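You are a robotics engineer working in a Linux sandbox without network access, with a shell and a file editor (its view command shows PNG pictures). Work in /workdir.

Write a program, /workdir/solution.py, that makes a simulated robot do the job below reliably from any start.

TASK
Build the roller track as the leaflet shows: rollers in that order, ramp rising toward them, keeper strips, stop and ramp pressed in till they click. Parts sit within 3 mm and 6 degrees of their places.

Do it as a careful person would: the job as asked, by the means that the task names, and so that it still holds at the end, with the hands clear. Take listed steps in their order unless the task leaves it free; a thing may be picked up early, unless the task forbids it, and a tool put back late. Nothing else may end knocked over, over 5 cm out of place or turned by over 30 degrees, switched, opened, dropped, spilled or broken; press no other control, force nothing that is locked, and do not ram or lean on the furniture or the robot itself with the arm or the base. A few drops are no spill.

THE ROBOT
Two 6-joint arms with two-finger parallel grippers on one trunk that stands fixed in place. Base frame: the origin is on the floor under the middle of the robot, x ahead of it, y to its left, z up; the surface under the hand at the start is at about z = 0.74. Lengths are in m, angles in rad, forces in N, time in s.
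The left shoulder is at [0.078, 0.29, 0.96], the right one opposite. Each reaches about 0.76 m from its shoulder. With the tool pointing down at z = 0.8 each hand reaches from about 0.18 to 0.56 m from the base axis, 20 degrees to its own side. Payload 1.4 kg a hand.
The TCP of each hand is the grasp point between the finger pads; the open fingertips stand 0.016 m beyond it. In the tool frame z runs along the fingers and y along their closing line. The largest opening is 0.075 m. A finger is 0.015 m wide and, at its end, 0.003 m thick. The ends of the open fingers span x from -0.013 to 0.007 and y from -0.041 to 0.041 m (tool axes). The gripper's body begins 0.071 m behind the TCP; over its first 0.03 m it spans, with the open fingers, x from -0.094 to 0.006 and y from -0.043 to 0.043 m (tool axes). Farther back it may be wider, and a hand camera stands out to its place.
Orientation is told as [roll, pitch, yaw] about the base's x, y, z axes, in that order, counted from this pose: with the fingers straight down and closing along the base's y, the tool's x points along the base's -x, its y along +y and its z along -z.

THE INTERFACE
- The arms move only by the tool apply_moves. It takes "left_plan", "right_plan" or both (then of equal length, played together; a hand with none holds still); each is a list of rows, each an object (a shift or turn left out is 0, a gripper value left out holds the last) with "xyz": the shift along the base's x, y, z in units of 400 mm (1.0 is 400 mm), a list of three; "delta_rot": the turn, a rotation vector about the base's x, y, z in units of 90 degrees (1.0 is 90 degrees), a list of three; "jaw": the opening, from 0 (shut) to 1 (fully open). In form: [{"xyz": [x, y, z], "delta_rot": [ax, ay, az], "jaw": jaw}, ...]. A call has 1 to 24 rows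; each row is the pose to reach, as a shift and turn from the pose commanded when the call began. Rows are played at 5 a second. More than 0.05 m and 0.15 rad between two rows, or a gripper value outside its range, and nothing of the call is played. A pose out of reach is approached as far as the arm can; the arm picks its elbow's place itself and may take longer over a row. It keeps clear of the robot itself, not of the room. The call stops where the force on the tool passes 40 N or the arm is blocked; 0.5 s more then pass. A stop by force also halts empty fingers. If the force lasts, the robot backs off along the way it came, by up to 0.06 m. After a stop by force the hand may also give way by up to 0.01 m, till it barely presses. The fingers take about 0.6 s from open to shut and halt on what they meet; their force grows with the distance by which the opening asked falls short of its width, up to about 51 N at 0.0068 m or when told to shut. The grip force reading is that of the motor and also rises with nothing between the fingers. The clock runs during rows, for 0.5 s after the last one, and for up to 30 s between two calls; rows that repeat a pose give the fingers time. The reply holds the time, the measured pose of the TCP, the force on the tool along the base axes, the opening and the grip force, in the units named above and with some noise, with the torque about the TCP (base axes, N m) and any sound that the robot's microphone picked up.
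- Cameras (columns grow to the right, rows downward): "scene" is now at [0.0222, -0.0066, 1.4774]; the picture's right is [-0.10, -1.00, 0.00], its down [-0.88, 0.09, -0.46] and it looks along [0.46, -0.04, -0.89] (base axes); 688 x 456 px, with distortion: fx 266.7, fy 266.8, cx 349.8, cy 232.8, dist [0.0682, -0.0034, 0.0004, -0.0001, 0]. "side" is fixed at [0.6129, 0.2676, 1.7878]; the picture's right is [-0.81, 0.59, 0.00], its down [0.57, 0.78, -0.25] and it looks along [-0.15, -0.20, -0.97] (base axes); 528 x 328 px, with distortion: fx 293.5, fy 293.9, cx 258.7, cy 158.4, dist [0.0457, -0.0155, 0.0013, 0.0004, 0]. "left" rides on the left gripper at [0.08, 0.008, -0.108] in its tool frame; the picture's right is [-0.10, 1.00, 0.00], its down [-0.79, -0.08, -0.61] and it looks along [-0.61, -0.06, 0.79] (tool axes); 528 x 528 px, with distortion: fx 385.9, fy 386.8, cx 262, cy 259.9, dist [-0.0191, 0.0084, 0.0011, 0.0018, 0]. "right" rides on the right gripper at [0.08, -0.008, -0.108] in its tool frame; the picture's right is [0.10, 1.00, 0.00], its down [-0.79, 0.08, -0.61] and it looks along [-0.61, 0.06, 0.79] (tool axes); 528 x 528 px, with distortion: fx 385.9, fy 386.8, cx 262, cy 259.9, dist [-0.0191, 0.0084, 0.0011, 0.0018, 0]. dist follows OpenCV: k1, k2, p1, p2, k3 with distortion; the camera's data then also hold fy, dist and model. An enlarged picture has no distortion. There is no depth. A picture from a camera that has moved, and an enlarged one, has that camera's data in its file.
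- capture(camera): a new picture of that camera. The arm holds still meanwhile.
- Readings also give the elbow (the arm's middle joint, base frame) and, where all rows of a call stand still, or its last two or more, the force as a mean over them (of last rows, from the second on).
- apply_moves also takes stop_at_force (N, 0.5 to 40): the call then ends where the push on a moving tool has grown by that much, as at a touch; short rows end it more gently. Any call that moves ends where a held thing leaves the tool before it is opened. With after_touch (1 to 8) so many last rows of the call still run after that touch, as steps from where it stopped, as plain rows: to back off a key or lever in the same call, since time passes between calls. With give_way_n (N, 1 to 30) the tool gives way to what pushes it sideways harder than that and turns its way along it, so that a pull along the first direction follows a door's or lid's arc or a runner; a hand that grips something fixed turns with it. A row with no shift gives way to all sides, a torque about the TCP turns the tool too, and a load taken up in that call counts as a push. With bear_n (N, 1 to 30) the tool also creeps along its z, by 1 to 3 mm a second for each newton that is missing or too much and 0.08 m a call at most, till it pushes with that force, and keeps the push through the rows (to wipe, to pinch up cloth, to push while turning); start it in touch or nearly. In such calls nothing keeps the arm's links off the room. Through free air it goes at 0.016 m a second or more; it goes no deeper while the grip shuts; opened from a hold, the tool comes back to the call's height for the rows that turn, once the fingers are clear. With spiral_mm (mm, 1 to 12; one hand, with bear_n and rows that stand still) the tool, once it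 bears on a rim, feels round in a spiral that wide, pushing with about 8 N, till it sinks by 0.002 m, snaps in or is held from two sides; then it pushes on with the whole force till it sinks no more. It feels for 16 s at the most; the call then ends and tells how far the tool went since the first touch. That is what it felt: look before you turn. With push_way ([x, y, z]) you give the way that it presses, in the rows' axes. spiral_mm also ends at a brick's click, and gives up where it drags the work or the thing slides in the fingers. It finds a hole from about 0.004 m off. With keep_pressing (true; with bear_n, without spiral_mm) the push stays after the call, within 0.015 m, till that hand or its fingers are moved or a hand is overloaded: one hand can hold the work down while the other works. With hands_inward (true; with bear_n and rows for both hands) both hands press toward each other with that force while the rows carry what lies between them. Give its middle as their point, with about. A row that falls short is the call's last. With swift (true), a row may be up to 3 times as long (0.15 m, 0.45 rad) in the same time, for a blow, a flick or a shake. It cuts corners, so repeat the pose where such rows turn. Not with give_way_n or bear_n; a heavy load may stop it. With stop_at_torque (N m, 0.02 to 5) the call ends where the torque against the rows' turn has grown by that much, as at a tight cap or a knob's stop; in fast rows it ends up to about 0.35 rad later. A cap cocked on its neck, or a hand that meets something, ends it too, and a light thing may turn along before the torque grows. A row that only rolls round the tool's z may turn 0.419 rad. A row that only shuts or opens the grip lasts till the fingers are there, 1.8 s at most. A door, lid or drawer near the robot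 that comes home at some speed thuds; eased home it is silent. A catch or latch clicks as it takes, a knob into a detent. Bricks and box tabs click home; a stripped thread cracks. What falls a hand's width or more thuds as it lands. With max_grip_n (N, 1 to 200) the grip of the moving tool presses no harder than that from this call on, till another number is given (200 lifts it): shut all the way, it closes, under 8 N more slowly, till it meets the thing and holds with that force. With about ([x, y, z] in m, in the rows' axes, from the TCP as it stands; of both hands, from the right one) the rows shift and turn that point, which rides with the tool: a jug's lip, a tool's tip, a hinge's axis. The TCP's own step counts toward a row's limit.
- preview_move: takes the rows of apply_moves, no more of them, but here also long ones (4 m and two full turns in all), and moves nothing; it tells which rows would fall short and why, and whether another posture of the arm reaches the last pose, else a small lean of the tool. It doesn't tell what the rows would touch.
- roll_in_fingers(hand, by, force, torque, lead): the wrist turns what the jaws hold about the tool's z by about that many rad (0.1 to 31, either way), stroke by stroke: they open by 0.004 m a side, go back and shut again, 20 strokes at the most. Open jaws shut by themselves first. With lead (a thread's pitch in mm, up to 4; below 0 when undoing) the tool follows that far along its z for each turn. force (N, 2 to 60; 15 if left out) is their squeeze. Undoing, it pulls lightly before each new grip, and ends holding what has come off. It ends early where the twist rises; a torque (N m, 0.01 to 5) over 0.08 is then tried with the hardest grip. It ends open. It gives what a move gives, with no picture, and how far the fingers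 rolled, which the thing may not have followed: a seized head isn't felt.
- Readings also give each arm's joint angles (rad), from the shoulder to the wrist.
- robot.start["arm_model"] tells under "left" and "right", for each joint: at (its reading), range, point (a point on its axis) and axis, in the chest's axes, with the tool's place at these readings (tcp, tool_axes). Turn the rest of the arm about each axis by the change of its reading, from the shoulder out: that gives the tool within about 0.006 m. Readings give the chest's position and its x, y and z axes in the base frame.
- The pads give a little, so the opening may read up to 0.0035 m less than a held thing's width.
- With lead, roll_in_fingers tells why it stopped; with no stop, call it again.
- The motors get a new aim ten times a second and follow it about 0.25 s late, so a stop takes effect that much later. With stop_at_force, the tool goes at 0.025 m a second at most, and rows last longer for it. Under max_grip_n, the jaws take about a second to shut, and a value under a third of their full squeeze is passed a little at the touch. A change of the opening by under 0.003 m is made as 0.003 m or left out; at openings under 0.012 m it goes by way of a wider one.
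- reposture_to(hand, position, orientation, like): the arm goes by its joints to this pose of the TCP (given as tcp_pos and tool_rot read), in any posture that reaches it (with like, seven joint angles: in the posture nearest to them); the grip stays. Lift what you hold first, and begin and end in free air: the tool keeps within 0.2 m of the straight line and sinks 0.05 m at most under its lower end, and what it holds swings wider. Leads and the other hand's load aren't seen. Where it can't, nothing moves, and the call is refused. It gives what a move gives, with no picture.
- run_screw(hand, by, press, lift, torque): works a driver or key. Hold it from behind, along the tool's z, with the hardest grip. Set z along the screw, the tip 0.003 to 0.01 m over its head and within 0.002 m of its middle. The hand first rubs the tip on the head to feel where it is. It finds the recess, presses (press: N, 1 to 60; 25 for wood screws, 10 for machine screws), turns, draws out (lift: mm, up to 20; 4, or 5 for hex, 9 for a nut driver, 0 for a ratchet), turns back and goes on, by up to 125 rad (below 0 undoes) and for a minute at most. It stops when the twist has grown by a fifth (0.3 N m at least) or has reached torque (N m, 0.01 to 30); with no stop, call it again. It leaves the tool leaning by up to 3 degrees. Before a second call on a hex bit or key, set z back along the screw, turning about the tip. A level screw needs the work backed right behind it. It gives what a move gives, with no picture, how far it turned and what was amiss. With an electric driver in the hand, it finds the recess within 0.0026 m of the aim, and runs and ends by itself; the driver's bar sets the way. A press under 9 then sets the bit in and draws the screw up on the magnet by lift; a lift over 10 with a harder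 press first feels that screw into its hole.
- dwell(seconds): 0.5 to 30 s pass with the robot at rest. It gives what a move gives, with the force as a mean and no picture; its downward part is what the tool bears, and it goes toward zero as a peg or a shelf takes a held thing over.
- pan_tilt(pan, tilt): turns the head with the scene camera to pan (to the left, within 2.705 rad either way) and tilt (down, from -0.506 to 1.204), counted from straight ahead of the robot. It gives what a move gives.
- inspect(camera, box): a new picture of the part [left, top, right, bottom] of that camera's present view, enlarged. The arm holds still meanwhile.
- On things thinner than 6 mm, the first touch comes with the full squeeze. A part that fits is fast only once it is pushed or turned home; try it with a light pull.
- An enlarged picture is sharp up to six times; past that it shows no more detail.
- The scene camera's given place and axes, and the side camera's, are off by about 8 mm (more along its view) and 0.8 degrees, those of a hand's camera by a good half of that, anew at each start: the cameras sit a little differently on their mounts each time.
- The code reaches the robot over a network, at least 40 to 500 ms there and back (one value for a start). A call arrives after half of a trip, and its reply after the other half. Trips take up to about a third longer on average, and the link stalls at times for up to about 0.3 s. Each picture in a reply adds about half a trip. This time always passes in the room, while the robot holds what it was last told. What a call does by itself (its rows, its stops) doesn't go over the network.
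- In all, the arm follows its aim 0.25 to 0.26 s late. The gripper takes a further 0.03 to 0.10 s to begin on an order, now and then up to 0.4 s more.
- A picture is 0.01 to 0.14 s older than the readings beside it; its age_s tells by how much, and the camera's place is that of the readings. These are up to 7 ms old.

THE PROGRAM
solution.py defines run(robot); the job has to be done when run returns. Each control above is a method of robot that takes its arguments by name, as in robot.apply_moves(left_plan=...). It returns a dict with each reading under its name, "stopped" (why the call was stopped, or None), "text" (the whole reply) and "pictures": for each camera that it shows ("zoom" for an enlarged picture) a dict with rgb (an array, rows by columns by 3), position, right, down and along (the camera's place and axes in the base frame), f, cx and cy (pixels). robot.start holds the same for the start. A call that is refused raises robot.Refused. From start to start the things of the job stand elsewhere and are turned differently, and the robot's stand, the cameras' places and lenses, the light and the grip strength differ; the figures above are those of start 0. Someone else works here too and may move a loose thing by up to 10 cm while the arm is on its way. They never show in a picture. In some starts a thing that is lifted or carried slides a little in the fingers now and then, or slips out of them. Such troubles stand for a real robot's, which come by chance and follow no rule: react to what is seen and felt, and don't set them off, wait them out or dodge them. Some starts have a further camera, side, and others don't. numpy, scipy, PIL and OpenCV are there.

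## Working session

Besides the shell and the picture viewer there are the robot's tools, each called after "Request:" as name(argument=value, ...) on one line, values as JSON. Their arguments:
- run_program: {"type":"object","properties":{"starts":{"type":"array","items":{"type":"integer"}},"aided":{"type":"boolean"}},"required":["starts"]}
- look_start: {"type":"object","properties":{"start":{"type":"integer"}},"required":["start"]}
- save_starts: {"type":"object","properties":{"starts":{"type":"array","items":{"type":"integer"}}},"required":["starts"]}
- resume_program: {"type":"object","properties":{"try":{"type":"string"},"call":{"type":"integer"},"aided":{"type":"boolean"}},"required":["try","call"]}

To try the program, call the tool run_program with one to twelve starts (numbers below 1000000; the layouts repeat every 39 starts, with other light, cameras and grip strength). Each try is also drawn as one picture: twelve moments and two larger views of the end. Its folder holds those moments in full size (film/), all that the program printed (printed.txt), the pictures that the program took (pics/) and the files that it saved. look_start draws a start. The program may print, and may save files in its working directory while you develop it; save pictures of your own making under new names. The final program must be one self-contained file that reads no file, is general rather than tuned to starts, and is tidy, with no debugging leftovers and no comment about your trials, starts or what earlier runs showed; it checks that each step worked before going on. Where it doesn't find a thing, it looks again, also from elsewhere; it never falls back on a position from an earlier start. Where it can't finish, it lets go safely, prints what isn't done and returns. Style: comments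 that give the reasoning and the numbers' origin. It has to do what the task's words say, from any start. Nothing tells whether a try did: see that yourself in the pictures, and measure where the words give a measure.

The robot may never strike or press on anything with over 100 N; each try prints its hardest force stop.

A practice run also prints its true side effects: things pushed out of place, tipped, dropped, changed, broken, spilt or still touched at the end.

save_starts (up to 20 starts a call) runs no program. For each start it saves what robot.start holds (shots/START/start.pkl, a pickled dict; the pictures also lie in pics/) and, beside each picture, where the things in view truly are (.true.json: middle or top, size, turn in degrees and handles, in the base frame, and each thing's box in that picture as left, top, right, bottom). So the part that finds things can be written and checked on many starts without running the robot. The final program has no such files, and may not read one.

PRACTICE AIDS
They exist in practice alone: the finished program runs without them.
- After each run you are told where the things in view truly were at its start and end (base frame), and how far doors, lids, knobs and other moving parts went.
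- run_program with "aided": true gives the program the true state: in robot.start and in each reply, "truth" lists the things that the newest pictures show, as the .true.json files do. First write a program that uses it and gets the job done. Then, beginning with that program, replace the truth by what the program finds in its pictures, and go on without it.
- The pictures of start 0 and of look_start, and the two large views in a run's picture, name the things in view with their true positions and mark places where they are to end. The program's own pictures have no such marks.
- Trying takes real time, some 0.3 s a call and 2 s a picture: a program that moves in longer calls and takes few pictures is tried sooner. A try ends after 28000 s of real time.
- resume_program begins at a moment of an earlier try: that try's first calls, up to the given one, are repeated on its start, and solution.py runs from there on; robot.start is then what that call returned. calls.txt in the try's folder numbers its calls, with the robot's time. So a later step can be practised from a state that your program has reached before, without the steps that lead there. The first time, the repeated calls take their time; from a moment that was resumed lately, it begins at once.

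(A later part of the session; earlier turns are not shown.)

```bash
cd /workdir; cat src/80_work.py src/90_job.py
```

```text
# ---------------------------------------------------------------- taking, passing and putting parts

SEARCH = [(0, 0, 0)] * 4 + [(x, y, 0) for x, y in ((0, 1), (0, -1), (1, 0), (-1, 0), (1, 1), (-1, -1), (0, 2), (0, -2))]


def clear_of(terrain, T, points):
    """The tool's pose straight above T in which these points of it are clear of everything."""
    return moved(T, UP * max(0.0, terrain.shortfall(apply(T, points))))


class Handler:
    def __init__(self, bench):
        self.bench, self.arms = bench, bench.arms
        self.trying = None  # the arm at work, and the pose that it is to take

    def close_on(self, arm, part, grasps, i):
        arm.fingers(0.0)
        note(" gap %.1f of %.1f force %.0f" % (arm.gap * 1e3, grasps.width[i] * 1e3, arm.read("finger_force")))
        # The pads give by up to 3.5 mm.
        if not grasps.width[i] - 0.005 < arm.gap < grasps.span[i] + 0.003:
            raise Trouble(f"the fingers missed the {part.kind.name}")
        # The pads turn and centre the part; in their plane it stays where they found it.
        off = (inv(arm.T) @ part.T @ grasps.at[i])[:3, 3] * [1, 0, 1]
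        arm.held, arm.width = part, grasps.width[i]
        arm.grip = arm.meant = shift(*off) @ inv(grasps.held[i])

    def check_hold(self, arm):
        sight = Sight(self.bench, arm)
        if arm.gap < arm.width - 0.005 or not sight.held():
            raise Trouble(f"the {arm.held.kind.name} slipped")
        return sight

    def look_over(self, plan, trust):
        """Brings a hand over the part and finds its exact pose; gives that arm and the best grasp.
        With trust, a part that is found in its seat needs neither."""
        bench, part, g = self.bench, plan.part, plan.grasps
        for _ in range(3):
            cost, arm, i = plan.first_step()
            if arm is None:
                raise Trouble(f"no way to take the {part.kind.name}")
            T = part.T @ g.at[i]
            self.trying = arm, T
            note("pick", part.kind.name, arm.hand, "cost %.1f" % cost, np.round(part.middle, 3), describe(part.kind, i))
            bench.park(bench.other(arm))
            hover = moved(clear_of(bench.terrain(), T, hand_points(FULL_GAP)), 0.012 * UP)
            # Wide open fingers hide least of the part, but near the robot's body there is no room for them.
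            gap = FULL_GAP if arm.leeway(hover) > 0.1 else min(g.span[i] + SPARE, FULL_GAP)
            arm.travel(moved(hover, RUN_UP * UP), bench.terrain(), jaw=gap)
            arm.settle(hover, tries=1)
            sight = Sight(bench, arm)
            if trust and norm(apply(bench.channel.T @ plan.seat, part.kind.middle) - part.middle) < 0.02:
                if sight.channel(plan.seat) is not None and sight.sits(part, plan.seat):
                    return None, None
            if not sight.loose(part):
                raise Trouble(f"the {part.kind.name} is not where it was")
            far, turn = apart(T, part.T @ g.at[i])
            if far < 0.007 and turn < 8 * DEG:
                return arm, i
        raise Trouble(f"the pictures of the {part.kind.name} disagree")

    def pick(self, arm, part, g, i):
        # Where there is room the fingers open wider, since one that comes down on a part's edge tips it.
        T, spans = part.T @ g.at[i], g.span[i] + np.arange(0, 0.013, 0.004)
        costs = np.maximum.accumulate(hand_costs(arm, self.bench.terrain(part), np.array([T] * len(spans)), spans))
        gap = min(spans[np.argmin(costs - 100 * spans)] + SPARE, FULL_GAP)
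        start = clear_of(self.bench.terrain(), T, hand_points(gap))
        arm.fingers(gap)
        arm.settle(start)
        # A lying strip's edges are 4 and 5 mm high; only a touch gets the fingertips surely that low.
        arm.glide(start, moved(T, -0.008 * UP) if part.kind is KEEPER and abs(part.T[2, 2]) < 0.5 else T)
        note(" down", np.round((arm.T - T)[:3, 3] * 1e3, 1), arm.read("ft_force"), "open %.0f" % (gap * 1e3))
        if (arm.T - T)[2, 3] > 0.0055:
            raise Trouble(f"the fingers met something beside the {part.kind.name}")
        self.close_on(arm, part, g, i)
        arm.nudge(0.05 * UP, 6)
        self.check_hold(arm)

    def drag(self, part):
        """Pulls a part that no hand can take, with the shut fingertips pressed on it."""
        bench = self.bench
        arm, T, pull, end = Dragging(bench, part).best()
        self.trying = arm, T
        note("drag", part.kind.name, arm.hand, np.round(T[:3, 3], 3), np.round(T[:3, 2], 2), np.round(pull, 3))
        bench.park(bench.other(arm))
        above = moved(clear_of(bench.terrain(), T, hand_points(0)), 0.005 * UP)
        arm.travel(moved(above, RUN_UP * UP), bench.terrain(), jaw=0.0)
        arm.settle(above, tries=2)
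        was = part.T
        if not Sight(bench, arm).loose(part):
            raise Trouble(f"the {part.kind.name} is not where it was")
        T = moved(T, apply(part.T @ inv(was), T[:3, 3]) - T[:3, 3])
        # An aim 14 mm too low presses with about 4 N; the hand then trails its aim by 10 mm.
        pressed = moved(T, -0.014 * UP)
        done = moved(pressed, pull + 0.01 * unit(pull))
        arm.glide(above, pressed)
        arm.glide(pressed, done, 0.004)
        arm.glide(done, moved(T, pull + 0.04 * UP))
        part.T, part.trail = end, part.trail + [was]
        bench.review()

    def hand_over(self, giver, T, grasps, i):
        bench, part, taker = self.bench, giver.held, self.bench.other(giver)
        note("to", taker.hand, describe(part.kind, i))
        bench.park(taker)
        self.trying = giver, T @ inv(giver.grip)
        giver.travel(T @ inv(giver.grip), bench.terrain())
        giver.settle(T @ inv(giver.grip), tries=1)
        self.check_hold(giver)
        at, gap = part.T @ grasps.at[i], min(grasps.width[i] + 3 * SPARE, FULL_GAP)
        back = -at[:3, 2]
        self.trying = taker, at
        taker.travel(moved(at, 0.12 * back), bench.terrain_with(giver), jaw=gap)
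        taker.retreat = back
        taker.settle(moved(at, 0.04 * back), back=back, tries=1)
        self.check_hold(giver)
        if not Sight(bench, taker).offered(part):
            raise Trouble(f"the {part.kind.name} doesn't show to the other hand")
        at = part.T @ grasps.at[i]
        start = moved(at, 0.022 * back)
        taker.settle(start, back=back)
        taker.glide(start, at)
        note(" in", np.round((taker.T - at)[:3, 3] * 1e3, 1))
        self.close_on(taker, part, grasps, i)
        taker.retreat = None
        giver.fingers(min(giver.width + 2 * SPARE, FULL_GAP))
        giver.held = None
        giver.nudge(-0.11 * giver.T[:3, 2], 6)
        bench.park(giver)
        self.check_hold(taker)
        return taker

    def line_up(self, arm, goal, seat):
        """Holds the part just above its goal and gives that goal as a picture shows it, with the part."""
        for _ in range(3):
            T = goal @ inv(arm.grip)
            self.trying = arm, T
            points = np.vstack([hand_points(arm.gap), apply(arm.grip, arm.held.kind.skin)])
            above = clear_of(self.bench.terrain(), T, points)
            if apart(arm.T, above)[0] > 0.05:
                arm.travel(moved(above, RUN_UP * UP), self.bench.terrain())
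            arm.settle(above, tries=2)
            sight = self.check_hold(arm)
            if seat is not None:
                goal = sight.channel(seat)
                if goal is None:
                    raise Trouble("the channel is not where it was")
            far, turn = apart(T, goal @ inv(arm.grip))
            if far < 0.003 and turn < 2 * DEG:
                break
        return goal, (above - T)[2, 3]

    def let_go(self, arm, spare=SPARE):
        part = arm.held
        part.T = arm.T @ arm.grip
        arm.fingers(arm.width + spare)
        arm.held = None
        arm.nudge(0.04 * UP, 6)

    def sink(self, arm, T, rim, deep, lift):
        """Lowers the part toward T in short stages; gives how far above T it got stuck (0: it is deep enough)."""
        levels = list(np.arange(rim - 0.006, 0.002, -0.007)) + [0.0, -0.005]
        arm.approach(moved(T, levels[0] * UP), run=lift + 0.012 - levels[0])
        for level, lower in zip(levels, levels[1:] + [None]):
            high = (arm.T - T)[2, 3]
            note("   sink %.0f" % (level * 1e3), np.round((arm.T - T)[:3, 3] * 1e3, 1), arm.read("ft_force"))
            if level == levels[0] and norm((arm.T - T)[:2, 3]) > 0.0025:  # the approach went astray
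                return max(high, level)
            if high < 0.0025 or level <= 0 and high < deep:
                return 0.0
            # Friction alone leaves the hand up to 7 mm short of its aim.
            if high - level > 0.009 or lower is None:
                return high
            arm.glide(moved(T, level * UP), moved(T, lower * UP), 0.004)

    def insert(self, arm, seat):
        """Puts the part into its seat. The fits leave 0.4 mm a side, and the hand lands that far off by
        chance; so a part that comes down on a rim is lifted and brought again, a little beside."""
        part, fit = arm.held, FITS[arm.held.shape]
        outward = np.array([0, np.sign(seat[1, 3]), 0]) * fit.outward
        for attempt, beside in enumerate(SEARCH):
            aim = moved(seat, outward + np.multiply(beside, fit.search) + fit.drop * UP)
            if attempt % 3 == 0:
                goal, lift = self.line_up(arm, self.bench.channel.T @ aim, aim)
                channel = goal @ inv(aim)
            T = channel @ aim @ inv(arm.grip)
            stuck = self.sink(arm, T, fit.rim - fit.drop, fit.deep - fit.drop, lift)
            if not stuck:
                break
            arm.learn(moved(T, stuck * UP))
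            arm.glide(moved(T, (stuck - 0.009) * UP), moved(T, lift * UP))
        else:
            raise Trouble(f"the {part.kind.name} doesn't go in")
        note("inserted", attempt)
        self.let_go(arm, SPARE * 0.6)
        part.T = self.bench.channel.T @ (shift(*seat[:3, 3]) if part.kind.round else seat)
        arm.fingers(max(arm.gap, 0.04))
        sight = Sight(self.bench, arm)
        if not sight.sits(part, seat):
            sight.loose(part)
            raise Trouble(f"the {part.kind.name} is not in its seat")

    def set_down(self, arm, goal):
        goal, lift = self.line_up(arm, goal, None)
        self.sink(arm, goal @ inv(arm.grip), 0.006, 0.0, lift)
        self.let_go(arm)

    def put_away(self, arm):
        """Sets what the hand holds on the mat, however it is held."""
        terrain = self.bench.terrain()
        points = np.vstack([hand_points(arm.gap)[::4], apply(arm.grip, arm.held.kind.skin[::5])])
        tools = np.array([pose(R, (x, y, TABLE - (points @ R[2]).min())) for yaw in range(0, 360, 45)
                          for R in [tool_turn(yaw)] for x in np.arange(0.24, 0.58, 0.03) for y in np.arange(-0.6, 0.6, 0.03)])
        P = carried(tools, points)
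        blocked = (terrain.room(P) < len(MARGINS)) | ~self.bench.mat[cell(P)] & (P[..., 2] < TABLE + 0.04)
        costs = reach_costs(arm, tools, arm.gap + SPARE) + blocked.sum(1) + 10 * np.abs(tools[:, 0, 3] - 0.35)
        T = tools[costs.argmin()]
        note("put away", arm.held.kind.name, np.round(T[:3, 3], 3), "%.1f" % costs.min())
        arm.travel(moved(T, 0.04 * UP), terrain)
        arm.approach(moved(T, 0.015 * UP))
        arm.glide(moved(T, 0.015 * UP), T, 0.004, may_stop=True)
        self.let_go(arm)

    def press(self, part, along, limit):
        """Presses on a part, `along` off its middle, with the shut fingertips till it snaps or the force
        reads the limit. Tells whether it snapped, and how far above its seat it stayed."""
        bench, on = self.bench, shift(along, 0, 0) @ tool_on(FITS[part.shape].top * UP, Y, -UP)
        turns = np.array([pose(rot_z(yaw)) for yaw in np.arange(4) * np.pi / 2])
        costs = np.array([hand_costs(arm, bench.terrain(part), part.T @ on @ turns, np.zeros(4), 0) for arm in self.arms])
        k, i = np.unravel_index(costs.argmin(), costs.shape)
        arm, T = self.trying = self.arms[k], part.T @ on @ turns[i]
        note("press", part.kind.name, arm.hand, "%.1f" % costs.min())
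        bench.park(bench.other(arm))
        arm.travel(moved(T, (0.016 + RUN_UP) * UP), bench.terrain(), jaw=0.0)
        arm.settle(moved(T, 0.016 * UP), tries=1)
        seat = Sight(bench, arm).channel(part.seat)
        if seat is None:
            raise Trouble("the channel is not where it was")
        T = seat @ on @ turns[i]
        at = above = moved(T, 0.016 * UP)
        arm.settle(above)
        snaps, depth, force = bench.link.snaps, 0.01, 0.0
        while bench.link.snaps == snaps and depth < 0.13 and force < limit and not arm.adrift:
            at, was = moved(T, -depth * UP), at
            arm.glide(was, at, 0.005, may_stop=True)
            force = norm(arm.read("ft_force"))
            note("   press %.0f" % (depth * 1e3), np.round((arm.T - T)[:3, 3] * 1e3, 1), arm.read("ft_force"))
            depth += np.clip((limit + 1 - force) * depth / max(force, 5) / 2, 0.003, 0.012)
        # The arm eases off slowly: the channel is light, and a hand that springs back drags it along.
        arm.glide(arm.T if arm.adrift else at, moved(T, 0.003 * UP), 0.004)
        high = (arm.T - T)[2, 3]
        arm.glide(moved(T, 0.003 * UP), moved(above, 0.02 * UP))
        return bench.link.snaps > snaps, high

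    def move(self, plan, trust):
        """Takes a part a stage toward its seat, and tells whether it is there."""
        bench, part = self.bench, plan.part
        arm = next((arm for arm in self.arms if arm.held is part), None)
        if arm is None:
            arm, i = self.look_over(plan, trust)
            if arm is None:
                return True
            self.pick(arm, part, plan.grasps, i)
        for _ in range(4):
            what, T, i = plan.next_stop(arm)
            if what is None:
                break
            if what == "air":
                arm = self.hand_over(arm, T, plan.grasps, i)
                continue
            if what == "goal" or part.kind.round:
                self.insert(arm, moved(inv(bench.channel.T) @ T, -FITS[part.shape].drop * UP))
            else:
                self.set_down(arm, T)
            return what == "goal"
        self.put_away(arm)
        raise Trouble(f"no way on for the {part.kind.name}")

    def get_clear(self):
        """After a trouble: the hands go up and away, and keep only what they still surely hold."""
        if self.trying:
            self.trying[0].shunned.append(self.trying[1])
        for arm in sorted(self.arms, key=lambda arm: arm.retreat is None):
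            if arm.held and arm.gap < arm.width - 0.005:
                arm.held = None
            if arm.retreat is not None:
                arm.held, back, arm.retreat = None, arm.retreat, None
                arm.fingers(FULL_GAP)
                arm.nudge(0.1 * back, 6, may_stop=True)
                self.bench.park(arm)
            elif arm.T[2, 3] < TABLE + 0.1:
                if not arm.held:
                    arm.fingers(arm.gap + SPARE, may_stop=True)
                arm.nudge(0.05 * UP, 6, may_stop=True)


# ---------------------------------------------------------------- the job

MOST_STAGES, MOST_TROUBLES = 80, 30  # a smooth job takes about 20 stages


class Job:
    def __init__(self, robot):
        self.bench = Bench(robot)
        self.handler = Handler(self.bench)
        self.doubted = []  # seats in which a part would not go home
        self.jolted = []  # parts that were home when one was heard to pop out
        self.failures = {}  # by part

    def undone(self, places=PLACES):
        sitting = [self.bench.sitting(seat) for _, seat in places]
        return [place for place, part in zip(places, sitting) if not (part and (part.fast or part.kind.round))]

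    def prepare(self):
        """The fixtures are the yardstick for the arms, so none may move while they are measured."""
        for _ in range(3):
            self.bench.survey()
            if self.bench.calibrate() and not self.bench.review():
                return
        raise Trouble("the hands' cameras don't make out the bench")

    def choices(self, places):
        """Shares the parts out among the places; gives the pairs of part and seat in the order to try them."""
        bench, ranked = self.bench, []
        for kind in dict.fromkeys(kind for kind, _ in places):
            # A seated roller may have to move on, to free the only notch that another one can be brought to.
            parts = [p for p in bench.parts if p.kind is kind and (p.seat is None or kind.round)]
            seats = [seat for k, seat in places if k is kind and (kind.round or not bench.sitting(seat))]
            if not parts or not seats:
                continue
            costs = rough_costs(bench, kind, parts, seats)
            costs += 5 * (costs > 0) * np.array([[p.seat is not None] for p in parts])
            for i, j in zip(*linear_sum_assignment(costs)):
                part, seat, cost = parts[i], seats[j], costs[i, j]
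                others = [p for p in bench.parts if p is not part and p in bench.things]
                if bench.sitting(seat) is part:
                    continue
                # Rollers that need a free notch on their way go first. Of the strips, the standing ones
                # are in the way of the others, and so is one that lies on another.
                rank = -cost if kind.round else cost - 30 * part.T[2, 2] - 1000 * (part.middle[2] - TABLE)
                rank += 20 * self.failures.get(part, 0) - 500 * (cost == 0) - 1000 * (part not in bench.things)
                place = apply(bench.channel.T @ seat, kind.middle)
                ranked.append((rank + 200 * any(norm(p.middle - place) < 0.02 for p in others), part, seat))
        if not ranked:
            raise Trouble("a part is missing")
        return [choice[1:] for choice in sorted(ranked, key=lambda choice: choice[0])]

    def press_home(self, part):
        """One that doesn't snap is pressed harder and at other spots. If it lies low and still stays
        silent, it was home before."""
        spots = (0, 0.052, -0.052) if part.kind is KEEPER else (0, 0)
        heights = []
        for along, limit in zip(spots, (33, 37, 37)):
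            part.fast, high = self.handler.press(part, along, limit)
            heights.append(high)
            note("pressed", part.fast, "%.1f" % (high * 1e3), truth(part.kind.name.split()[-1], part.middle))
            if part.fast:
                return
        part.fast = max(heights) < 0.004 and (part in self.jolted or any(seat is part.seat for seat in self.doubted))
        if not part.fast:
            self.doubted.append(part.seat)
            part.seat = None
            raise Trouble(f"the {part.kind.name} doesn't click")

    def stage(self, places):
        """One stage of work on these places."""
        bench = self.bench
        for arm in bench.arms:
            if arm.held and (self.failures.get(arm.held, 0) % 3 == 2 or all(arm.held.kind is not kind for kind, _ in places)):
                self.handler.put_away(arm)
                bench.review()
        for _, seat in self.undone(places):
            if bench.sitting(seat) and not any(arm.held for arm in bench.arms):
                return self.press_home(bench.sitting(seat))
        choices = self.choices(places)
        plans = (Plan(bench, part, seat) for part, seat in choices)
        plan = next((plan for plan in plans if plan.part not in bench.things or plan.first_step()[1]), None)
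        part, seat = (plan.part, plan.seat) if plan else choices[0]
        part.seat, snaps = None, bench.link.snaps
        try:
            if plan is None:
                return self.handler.drag(part)
            there = self.handler.move(plan, all(seat is not other for other in self.doubted))
        except Trouble:
            self.failures[part] = self.failures.get(part, 0) + 1
            raise
        if there:
            part.seat, part.fast = seat, bench.link.snaps > snaps and not part.kind.round
            bench.move_channel(bench.channel.T)
            note("SEATED", part.kind.name, "t %.0f" % bench.link.last["time_s"], truth(part.kind.name.split()[-1], part.middle), truth("channel"))

    def work(self):
        troubles, upset = 0, False
        for _ in range(MOST_STAGES):
            try:
                if upset:
                    self.handler.get_clear()
                    self.bench.review()
                    upset = False
                if self.bench.link.popped:
                    self.jolted += [part for part in self.bench.seated if part.fast]
                    for part in self.jolted:
                        part.fast = False
                    self.bench.link.popped = False
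                    self.bench.review()
                places = next((step for step in STEPS if self.undone(step)), None)
                if places is None:
                    return
                self.handler.trying = None
                self.stage(places)
                if not self.undone(places):  # a look at the whole before the next step
                    self.bench.review()
                    checkpoint(self.bench, "step%d" % [s is places for s in STEPS].index(True))
            except Trouble as trouble:
                note("TROUBLE", trouble)
                troubles, upset = troubles + 1, True
                if troubles > MOST_TROUBLES:
                    raise

    def leave(self):
        """Hands empty and clear of the work."""
        with suppress(Trouble):
            if any(arm.held or arm.T[2, 3] < TABLE + 0.1 for arm in self.bench.arms):
                self.handler.get_clear()
        for arm in self.bench.arms:
            with suppress(Trouble):
                if arm.held:
                    self.handler.put_away(arm)
                self.bench.park(arm)


def run(robot):
    job = Job(robot)
    try:
        job.prepare()
        checkpoint(job.bench, "cal")
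        job.work()
    except Trouble as trouble:
        print("Gave up:", trouble)
    finally:
        job.leave()
    undone = job.undone()
    print("Not done: " + ", ".join(kind.name for kind, _ in undone) if undone else "The roller track is built.")
```

```bash
cd /workdir; cat src/40_things.py src/45_survey.py
```

```text
# ---------------------------------------------------------------- the things on the bench

def resting(shape, down):
    """Pose of a shape that lies on the plane z = 0 with its direction `down` downward, centred."""
    down = unit(down)
    axis = np.cross(down, -UP)
    R = rot(unit(axis) * np.arccos(-down[2])) if norm(axis) > 1e-6 else rot_x(np.pi * (down[2] > 0))
    P = shape.hull @ R.T
    return pose(R, -np.r_[(P.min(0) + P.max(0))[:2] / 2, P[:, 2].min()])


class Kind:
    """downs: the directions in the part's frame that can point down when it rests.
    twins: the turns that leave it looking the same."""

    def __init__(self, name, shape, paints, downs=((0, 0, -1),), twins=(np.eye(4),)):
        self.name, self.shape, self.paints, self.twins = name, shape, paints, twins
        self.rests = [resting(shape, d) for d in downs]
        self.middle = (shape.hull.min(0) + shape.hull.max(0)) / 2
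        self.skin = shape.skin(0.003)
        self.round = shape is ROLLER


HALF_TURN = pose(rot_z(np.pi))
EITHER_WAY = (np.eye(4), HALF_TURN)
SPINS = [way @ pose(rot_y(a * DEG)) for way in EITHER_WAY for a in range(-40, 41, 10)]
ROLLERS = {paints[0]: Kind(paints[0] + " roller", ROLLER, paints, twins=SPINS)
           for paints in (["blue"], ["red"], ["white", "shaded white"])}
# A lying strip rests on its head's side and its web's edge: 4 mm over 30 mm.
KEEPER = Kind("keeper strip", STRIP, ["orange"], [(0, 0, -1), (0, -30, -4), (0, 0, 1)], EITHER_WAY)
CARTON_STOP = Kind("stop", STOP, ["yellow", "black"], [(0, 0, -1), (1, 0, 0.03), (0, 1, -0.1), (0, 0, 1)], EITHER_WAY)
ENTRY_RAMP = Kind("ramp", RAMP, ["black"], [(0, 0, -1), (-1, 0, 0), (1, 0, 0), (0, 1, 0), (0, -1, 0), (11.3, 0, 29.2)])
TRACK = Kind("channel", CHANNEL, ["white"])
ROLLER_RACK = Kind("rack", RACK, ["black"])
STRIP_HOLDER = Kind("holder", HOLDER, ["black"])


class Thing:
    """A thing and its pose in the base frame. seat: its place in the channel's frame, once there.
    fast: it has been pressed home."""

    def __init__(self, kind, T, score=0.0):
        self.kind, self.shape, self.T, self.score = kind, kind.shape, T, score
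        self.seat, self.fast = None, False
        self.trail = []  # the poses that it was dragged from

    @property
    def middle(self):
        return apply(self.T, self.kind.middle)

    def lies_at(self, T):
        """Whether it has that pose, as far as one picture can tell."""
        if self.kind.round:
            return norm(self.middle - T[:3, 3]) < 0.004 and norm(np.cross(self.T[:3, 1], T[:3, 1])) < 6 * DEG
        return (norm(self.middle - apply(T, self.kind.middle)) < 0.006
                and min(apart(self.T, T @ twin)[1] for twin in self.kind.twins) < 8 * DEG)


def notch(colour, k):
    return ROLLERS[colour], shift(NOTCHES[k] * MM, 0, 25 * MM)


# The leaflet's steps: the kinds of parts with their seats. The notches count from the stop's end.
STEPS = [[notch("blue", 7), notch("red", 1), notch("red", 4)],
         [notch("white", k) for k in (0, 2, 3, 5, 6)],
         [(KEEPER, shift(x * MM, y * MM, 3 * MM)) for x in (-103, 103) for y in (-28, 28)],
         [(CARTON_STOP, shift(-225 * MM, 0, 3 * MM))],
         [(ENTRY_RAMP, shift(222 * MM, 0, 3 * MM))]]
PLACES = sum(STEPS, [])


def hiders_in(pic, things, margin=0.5 * MM):
    back = inv(pic.at)
    return [(t.shape, back @ t.T, margin) for t in things]


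def painted(pic, kind, T, hiders):
    """The share of what shows of a part at T (camera's frame) that has its colour, and how much shows."""
    P = kind.skin[::3]
    eye = inv(T)[:3, 3]
    C = apply(T, P[~kind.shape.hides(P, eye, -0.3 * MM)])
    count = len(C)
    C = C[(C[:, 2] > 0.03) & pic.inside(pic.project(C), 1)]
    for other, at, margin in hiders:
        back = inv(at)
        C = C[~other.hides(apply(back, C), back[:3, 3], margin + 0.5 * MM)]
    if len(C) < 8:
        return 0.0, 0.0
    u = pic.project(C)
    u = np.round(u + unit(pic.project(apply(T, kind.middle)) - u) * 1.5).astype(int).clip(0, pic.size - 1)
    hit = np.any([pic.paint(p)[u[:, 1], u[:, 0]] for p in kind.paints], axis=0)
    return float(hit.mean()), len(C) / count


def play(kind, T, shift_sd, turn_sd, axes=np.eye(3), pivot=None):
    """Spread for a part at T that may be off along and about `axes`, turning about its middle or the pivot."""
    frame = pose(T[:3, :3].T @ axes, kind.middle if pivot is None else apply(inv(T), pivot))
    spread = adjoint(frame) * np.r_[np.broadcast_to(shift_sd, 3), np.broadcast_to(turn_sd, 3)]
    if kind.round:
        spread[4] = 0  # a roller's spin doesn't show
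    return spread


def silhouette(pic, shape, T, canvas, value=1):
    """Paint a shape at T (base frame) into a canvas of the picture's size."""
    for V in shape.corners:
        u = np.round(pic.pixels(apply(T, V)) * 8).astype(np.int32)
        cv2.fillConvexPoly(canvas, cv2.convexHull(u), value, shift=3)
    return canvas


def cradles(things):
    """The poses in which racks and channel can hold a roller."""
    seats = {ROLLER_RACK: RACK_SEATS, TRACK: [(x, 0, 25) for x in NOTCHES]}
    return [t.T @ shift(*np.multiply(p, MM)) for t in things for p in seats.get(t.kind, ())]


def grounded(kind, T, eye, others):
    """One picture tells little of distance: slide the part along the line of sight to the
    lowest place where it lies on the mat or on the other things."""
    middle = apply(T, kind.middle)
    ray = (eye - middle) / (eye - middle)[2]
    if kind.round:
        for seat in cradles(others):
            if norm(middle + ray * (seat[2, 3] - middle[2]) - seat[:3, 3]) < 0.006:
                return seat
    if kind is KEEPER and T[2, 2] > 0.97:
        for slot in [t.T @ pose(rot_z(np.pi / 2), (x * MM, 0, 4 * MM))
                     for t in others if t.kind is STRIP_HOLDER for x in HOLDER_SLOTS]:
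            along, across, _ = apply(inv(slot), T[:3, 3] + ray * (slot[2, 3] - T[2, 3]))
            if abs(across) < 0.004 and abs(along) < 0.035 and abs(T[:3, 0] @ slot[:3, 1]) < 0.05:
                return slot @ shift(along, 0, 0)
    P = apply(T, kind.skin)
    lifts = TABLE - P[:, 2].min() + np.arange(0, 0.045, 0.001)
    P = P[::2] + lifts[:, None, None] * ray
    depth = np.zeros(len(lifts))
    for t in others:
        Q = apply(inv(t.T), P)
        near = np.all((Q > t.shape.hull.min(0)) & (Q < t.shape.hull.max(0)), axis=2)
        gaps = np.zeros(near.shape)
        gaps[near] = t.shape.gap(Q[near])
        depth = np.maximum(depth, -gaps.min(1))
    # An overlap of 1 mm is within the error of the poses.
    return moved(T, ray * lifts[np.argmin(lifts + 15 * np.maximum(depth - MM, 0) + 2 * depth)])

# ---------------------------------------------------------------- the view from above

VIEW_X, VIEW_Y = (0.10, 0.92), (-0.78, 0.78)  # the bench, as far as it matters to the arms
COARSE = 4  # mm to a pixel in the first search for things


def top_view(pictures):
    """Joins pictures from one place into one that looks straight down, 1 mm to a pixel."""
    eye = pictures[0].at[:3, 3]
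    axes = np.array([[0.0, -1, 0], [-1, 0, 0], [0, 0, -1]])
    f, cx, cy = (eye[2] - TABLE) / MM, (VIEW_Y[1] - eye[1]) / MM, (VIEW_X[1] - eye[0]) / MM
    size = (round(np.ptp(VIEW_Y) / MM), round(np.ptp(VIEW_X) / MM))
    total, weights = 0, 1e-9
    for pic in pictures:
        K = np.array([[pic.f[0], 0, pic.c[0]], [0, pic.f[1], pic.c[1]], [0, 0, 1]])
        H = K @ pic.at[:3, :3].T @ axes @ np.linalg.inv([[f, 0, cx], [0, f, cy], [0, 0, 1]])
        x, y = [np.minimum(np.arange(n), np.arange(n)[::-1]).clip(0, 25) / 25 for n in pic.size]
        rgb, weight = pic.rgb, np.outer(y, x).astype(np.float32)
        if pic.dist is not None:  # the whole view only fills in where no enlarged one lies
            rgb, weight = cv2.undistort(rgb, K, pic.dist), weight * 1e-3
        rgb, weight = [cv2.warpPerspective(a, H, size, flags=cv2.WARP_INVERSE_MAP | how)
                       for a, how in ((rgb, cv2.INTER_CUBIC), (weight, cv2.INTER_LINEAR))]
        total, weights = total + rgb * weight[..., None], weights + weight[..., None]
    return Picture({"rgb": (total / weights + 0.5).astype(np.uint8), "f": f, "cx": cx, "cy": cy, "position": eye,
                    "right": axes[0], "down": axes[1], "along": axes[2]})


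def disc(width):
    return cv2.getStructuringElement(cv2.MORPH_ELLIPSE, (width, width))


def bench_area(view):
    """Mask of the open mat, and the outline of what stands at its far side (the two cards)."""
    mat = cv2.morphologyEx(view.paint("mat").astype(np.uint8), cv2.MORPH_OPEN, disc(9))
    outer = max(cv2.findContours(mat, cv2.RETR_EXTERNAL, cv2.CHAIN_APPROX_SIMPLE)[0], key=cv2.contourArea)
    area = cv2.fillConvexPoly(np.zeros_like(mat), cv2.convexHull(outer), 1)
    paper = cv2.morphologyEx(view.paint("white").astype(np.uint8), cv2.MORPH_OPEN, disc(7))
    cards = []
    for c in cv2.findContours(paper, cv2.RETR_EXTERNAL, cv2.CHAIN_APPROX_SIMPLE)[0]:
        x, y, w, h = cv2.boundingRect(c)
        if y < 10 and w > 100:  # they reach out of the view at the top
            cards.append(cv2.convexHull(c)[:, 0])
            cv2.fillConvexPoly(area, cards[-1], 0)
    return cv2.erode(area, disc(7)), cards


def best_boxes(weight, length, width, count, step):
    """Middles (pixels) and headings of the boxes of that size (mm) with the highest mean weight."""
    small = cv2.resize(weight.astype(np.float32), None, fx=1 / COARSE, fy=1 / COARSE, interpolation=cv2.INTER_AREA)
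    r = int(np.hypot(length, width) / 2 / COARSE) + 1
    down, right = np.mgrid[-r:r + 1, -r:r + 1] * COARSE
    yaws = np.arange(0, np.pi, step)
    scores = []
    for a in yaws:
        along, across = down * np.cos(a) + right * np.sin(a), right * np.cos(a) - down * np.sin(a)
        kernel = np.prod([np.clip((n / 2 - np.abs(d)) / COARSE + 0.5, 0, 1)
                          for n, d in ((length, along), (width, across))], axis=0)
        scores.append(cv2.filter2D(small, -1, (kernel / kernel.sum()).astype(np.float32), borderType=cv2.BORDER_CONSTANT))
    best, which = np.max(scores, axis=0), np.argmax(scores, axis=0)
    found = []
    for _ in range(count):
        row, col = np.unravel_index(best.argmax(), best.shape)
        if best[row, col] > 0.15:
            found.append(((np.array([col, row]) + 0.5) * COARSE - 0.5, yaws[which[row, col]], best[row, col]))
        cv2.circle(best, (int(col), int(row)), int(0.8 * min(length, 60) / COARSE), 0, -1)
    return found


def cover(view, things, grow):
    mask = np.zeros(view.rgb.shape[:2], np.uint8)
    for t in things:
        silhouette(view, t.shape, t.T, mask)
    return cv2.dilate(mask, disc(2 * grow + 1)) > 0


def at_first(kind):
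    """A fixture's shape before the work begins."""
    return FULL_RACK if kind is ROLLER_RACK else kind.shape


def find_fixture(view, kind, weight):
    """A big flat thing (channel, rack or holder) where the weight is highest, with its fit."""
    length, width, height = np.ptp(kind.shape.hull, axis=0)
    fits = []
    for u, yaw, _ in best_boxes(weight, length / MM, width / MM, 2, 2.5 * DEG if kind is TRACK else 5 * DEG):
        p = view.ground(u, TABLE + height / 3)[0]
        for a in (yaw, yaw + np.pi)[:2 if kind is TRACK else 1]:
            T = pose(rot_z(a), [p[0], p[1], TABLE])
            spread = np.diag([0.008, 0.006, 0, 0, 0, 0.03])
            # The camera's place is off by some 10 mm along its view, and by 0.8 degrees.
            spread[:3, 2] = T[:3, :3].T @ unit(p - view.at[:3, 3]) * 0.012
            spread[3, 3] = spread[4, 4] = 0.8 * DEG
            fit = fit_shape(view, at_first(kind), inv(view.at) @ T, spread)
            merit = fit.share
            if kind is TRACK:  # the yellow label lies at the stop's end
                label = np.round(view.project(apply(fit.T, box(-195, -85, 2, 13, 3, 3) * MM))).astype(np.int32)
                patch = cv2.fillConvexPoly(np.zeros(weight.shape, np.uint8), cv2.convexHull(label), 1) > 0
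                merit += 0.3 * view.paint("yellow")[patch].sum() / max(patch.sum(), 1)
            fits.append((merit, fit))
    fit = max(fits, key=lambda f: f[0], default=(0, None))[1]
    return fit if fit and fit.share > 0.3 else None


def level_camera(view, fits):
    """The camera's height and lean that put all these fitted things flat on the mat."""
    at = view.at
    for _ in range(2):
        H, g = np.diag(np.array([0.012, 0.8 * DEG, 0.8 * DEG]) ** -2), np.zeros(3)
        about = shift(*at[:3, 3])
        for fit in fits:
            T = at @ fit.T
            flat = pose(rot_z(heading(T[:3, 0])), [T[0, 3], T[1, 3], TABLE])
            # Floor of the error: a model that is 0.3 % too big looks 2 mm too near.
            doubt = np.linalg.inv(fit.info + np.eye(6))[2:5, 2:5] + np.diag([0.001, 0.1 * DEG, 0.1 * DEG]) ** 2
            J = adjoint(inv(flat) @ about)[2:5, 2:5]
            H += J.T @ np.linalg.solve(doubt, J)
            g -= J.T @ np.linalg.solve(doubt, log_pose(inv(flat) @ T)[2:5])
        at = about @ motion(np.r_[0, 0, np.linalg.solve(H, g), 0]) @ inv(about) @ at
    return at


def find_fixtures(view, area):
    """Channel, racks and holders; sets the view's camera right on the way."""
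    def share(*names):
        return np.any([view.paint(n) for n in names], axis=0) & (area > 0)

    mat, orange = view.paint("mat"), share("orange")
    weights = {TRACK: share("white") + 0.6 * share("yellow") + 0.3 * share("black") - 0.5 * mat,
               ROLLER_RACK: share("black", "red", "blue") + 0.8 * share("white") + 0.3 * orange - 1.0 * mat,
               STRIP_HOLDER: share("black") + 0.5 * orange - 1.0 * mat}
    found = []
    for kind in (TRACK, ROLLER_RACK, ROLLER_RACK, STRIP_HOLDER, STRIP_HOLDER):
        taken = cover(view, [Thing(k, view.at @ f.T) for k, f in found], 5)
        fit = find_fixture(view, kind, np.where(taken, -1, weights[kind]))
        if fit:
            found.append((kind, fit))
    view.at = level_camera(view, [fit for _, fit in found])
    things = []
    for kind, fit in found:
        T = view.at @ fit.T
        p = view.ground(view.project(fit.T[:3, 3]), TABLE)[0]
        T = inv(view.at) @ pose(rot_z(heading(T[:3, 0])), p)
        fit = fit_shape(view, at_first(kind), T, np.diag([0.0015, 0.0015, 0, 0, 0, 0.005]))
        things.append(Thing(kind, view.at @ fit.T, fit.share))
    return things


def find_channel_again(view, area, shape, was, fixed):
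    """The pose of the channel, whose shape includes its parts: where it was, else anywhere. Or None."""
    weight = ((area > 0) & ~cover(view, fixed, 2)) * (1.0 - 1.5 * view.paint("mat"))
    guesses = [was]
    for u, yaw, _ in best_boxes(weight, 480, 68, 3, 2.5 * DEG):
        # Both ends look alike once the label is covered; a push doesn't turn it half round.
        yaw += np.pi * (np.cos(yaw - heading(was[:3, 0])) < 0)
        guesses.append(pose(rot_z(yaw), view.ground(u, TABLE + 0.012)[0] - 0.012 * UP))
    fits = [fit_shape(view, shape, inv(view.at) @ T, np.diag([0.008, 0.006, 0, 0, 0, 0.03])) for T in guesses]
    fit = max(fits, key=lambda f: f.share)
    note(" channel again", np.round([f.share for f in fits], 2), mmdeg(inv(was) @ view.at @ fit.T))
    return view.at @ fit.T if fit.share > 0.35 else None


def judge(pic, kind, fit, hiders, mask=None):
    """How well a fit explains the picture, from 0 to 1: by its edges, by its colour, and by
    how little of the mask (the colour that is still unexplained) lies right round it."""
    score = fit.share * painted(pic, kind, fit.T, hiders)[0] ** 2 - 0.002 * fit.strain
    if mask is not None:
        u = pic.project(apply(fit.T, kind.shape.hull))
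        ring = np.zeros(mask.shape, np.uint8)
        for width, value in ((9, 1), (4, 0)):
            cv2.polylines(ring, [cv2.convexHull(np.round(u).astype(np.int32))], True, value, width)
        inside = silhouette(pic, kind.shape, pic.at @ fit.T, np.zeros_like(ring))
        score *= 1 - mask[ring > inside].mean() if (ring > inside).any() else 0
    return score


def stances(view, kind, u, yaw, mask, keep):
    """The ways to lie, round the pixel u, whose silhouettes best match the mask."""
    r = int(np.ptp(kind.shape.hull, axis=0).max() / MM * 0.75) + 12
    origin = np.round(u).astype(int) - r
    patch = cv2.getRectSubPix(mask.astype(np.float32), (2 * r + 1, 2 * r + 1), tuple((origin + r).astype(float)))
    patch = cv2.resize(patch, None, fx=0.5, fy=0.5, interpolation=cv2.INTER_AREA)
    yaws = yaw + np.array([0, np.pi]) if kind is KEEPER else np.arange(0, np.pi * (1 if kind.round else 2), 10 * DEG)
    ranked = []
    for rest in kind.rests:
        high = apply(rest, kind.middle)[2]
        for a in yaws:
            T = pose(rot_z(a), view.ground(u, TABLE + high)[0] - high * UP) @ rest
            outline_px = (view.pixels(apply(T, kind.shape.hull)) - origin) / 2 - 5
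            shape = np.zeros(np.array(patch.shape) - 10, np.uint8)
            cv2.fillConvexPoly(shape, cv2.convexHull(np.round(outline_px * 8).astype(np.int32)), 1, shift=3)
            rim = cv2.dilate(shape, disc(5)) - shape
            match = cv2.matchTemplate(patch, (shape - 0.5 * rim).astype(np.float32), cv2.TM_CCORR)
            _, top, _, (col, row) = cv2.minMaxLoc(match)
            # Pixels of the colour that are explained count for, those claimed without it against.
            ranked.append((2 * top - shape.sum(), moved(T, np.array([5 - row, 5 - col, 0]) * 2 * MM)))
    ranked.sort(key=lambda s: -s[0])
    best = []
    for _, T in ranked:
        if len(best) < keep and all(apart(T, other)[1] > 25 * DEG for other in best):
            best.append(T)
    return best


def find_cradled(view, kind, known):
    """The best match for a roller in the free seats of racks and channel, or None."""
    found = []
    hiders = hiders_in(view, known, -1 * MM)
    for t in known:
        for seat in cradles([t]):
            T = inv(view.at) @ seat
            free = all(norm(u.middle - seat[:3, 3]) > 0.02 for u in known if u.kind.round)
            if free and painted(view, kind, T, hiders)[0] > 0.6:
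                fit = fit_shape(view, kind.shape, T, play(kind, seat, [0.0015, 0.0015, 0], 0.01), hiders)
                # The empty channel is white and full of edges, too.
                found.append(Thing(kind, seat, fit.share - 0.3 * (t.kind is TRACK and "white" in kind.paints)))
    return max((t for t in found if t.score > 0.3), key=lambda t: t.score, default=None)


def find_part(view, kind, mask, known):
    """The best match for a part among the pixels of the mask, or None."""
    length, width = {KEEPER: (200, 30), CARTON_STOP: (55, 45)}.get(kind, (38, 38))
    eye, best = view.at[:3, 3], None
    for u, yaw, weight in best_boxes(mask, length, width, 3, 3 * DEG if kind is KEEPER else 30 * DEG):
        if best and (best.score > 0.5 or weight < 0.4):
            break
        near = [t for t in known if t.shape.gap(apply(inv(t.T), view.ground(u, TABLE + 0.02)))[0] < length * MM]
        hiders = hiders_in(view, near, -1 * MM)
        for T in stances(view, kind, u, yaw, mask, 2 if kind.round else 8):
            for loose in (0.1, 1.0)[:1 + bool(near)]:  # next to other things it may lie on them, tipped
                turns = np.array([6, 1.5, 0] if kind is KEEPER else [7, 7, 0]) * loose + [0, 0, 3]
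                spread = play(kind, T, [0.004, 0.004, 0], turns * DEG, rot_z(heading(T[:3, 0])))
                fit = fit_shape(view, kind.shape, inv(view.at) @ T, spread, hiders, keep=2)
                lain = grounded(kind, view.at @ fit.T, eye, near)
                fit = fit_shape(view, kind.shape, inv(view.at) @ lain, spread * [0.4, 0.4, 0, 0.2, 0.2, 0.2], hiders, 2)
                # In doubt, the plain way to lie is the likelier one.
                score = judge(view, kind, fit, hiders, mask) - 0.03 * loose - 0.1 * (lain[2, 2] < -0.5)
                if best is None or score > best.score:
                    best = Thing(kind, lain if kind.round else view.at @ fit.T, score)
    return best if best and best.score > 0.2 else None


def find_as_before(view, part, known, mask=None):
    """How well a part matches the picture where it is thought to be."""
    hiders = hiders_in(view, [t for t in known if t is not part], -1 * MM)
    spread = play(part.kind, part.T, [0.0015, 0.0015, 0], 0.7 * DEG)
    return judge(view, part.kind, fit_shape(view, part.shape, inv(view.at) @ part.T, spread, hiders), hiders, mask)


def find_parts(view, area, kinds, known, before=()):
    """Looks for one part of each of the kinds listed, outside of the known things. A part of `before`
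    that still lies as it did keeps its pose, which may stem from a closer look."""
    found = []
    for kind in kinds:
        things = known + found
        alike = [t for t in things if kind.paints[0] in t.kind.paints or t.kind is TRACK and kind is CARTON_STOP]
        if kind is ENTRY_RAMP:  # shadows and the channel's grooves are dark too
            alike = things
        mask = view.paint(kind.paints[0]) & ~cover(view, alike, 1)
        mask &= (area if kind is not KEEPER else cv2.dilate(area, np.ones((21, 1)), iterations=3)) > 0
        if kind is CARTON_STOP:  # its pad belongs to it; the folding rule is yellow too, but far longer
            mask = cv2.morphologyEx(mask.astype(np.uint8), cv2.MORPH_CLOSE, disc(23))
            for blob in cv2.findContours(mask, cv2.RETR_EXTERNAL, cv2.CHAIN_APPROX_SIMPLE)[0]:
                if max(cv2.minAreaRect(blob)[1]) > 125:
                    cv2.drawContours(mask, [blob], 0, 0, cv2.FILLED)
            mask = mask > 0
        part = kind.round and find_cradled(view, kind, things) or find_part(view, kind, mask, things)
        for old in before:
            if old.kind is kind and old not in found and (part is None or norm(old.middle - part.middle) < 0.04):
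                old.score = find_as_before(view, old, things, None if kind.round else mask)
                if old.score > (part.score - 0.06 if part else 0.35):
                    part = old
            if old.kind is kind and part and norm(old.middle - part.middle) < 0.1:
                part.trail = old.trail or part.trail
        if part:
            found.append(part)
    return found
```

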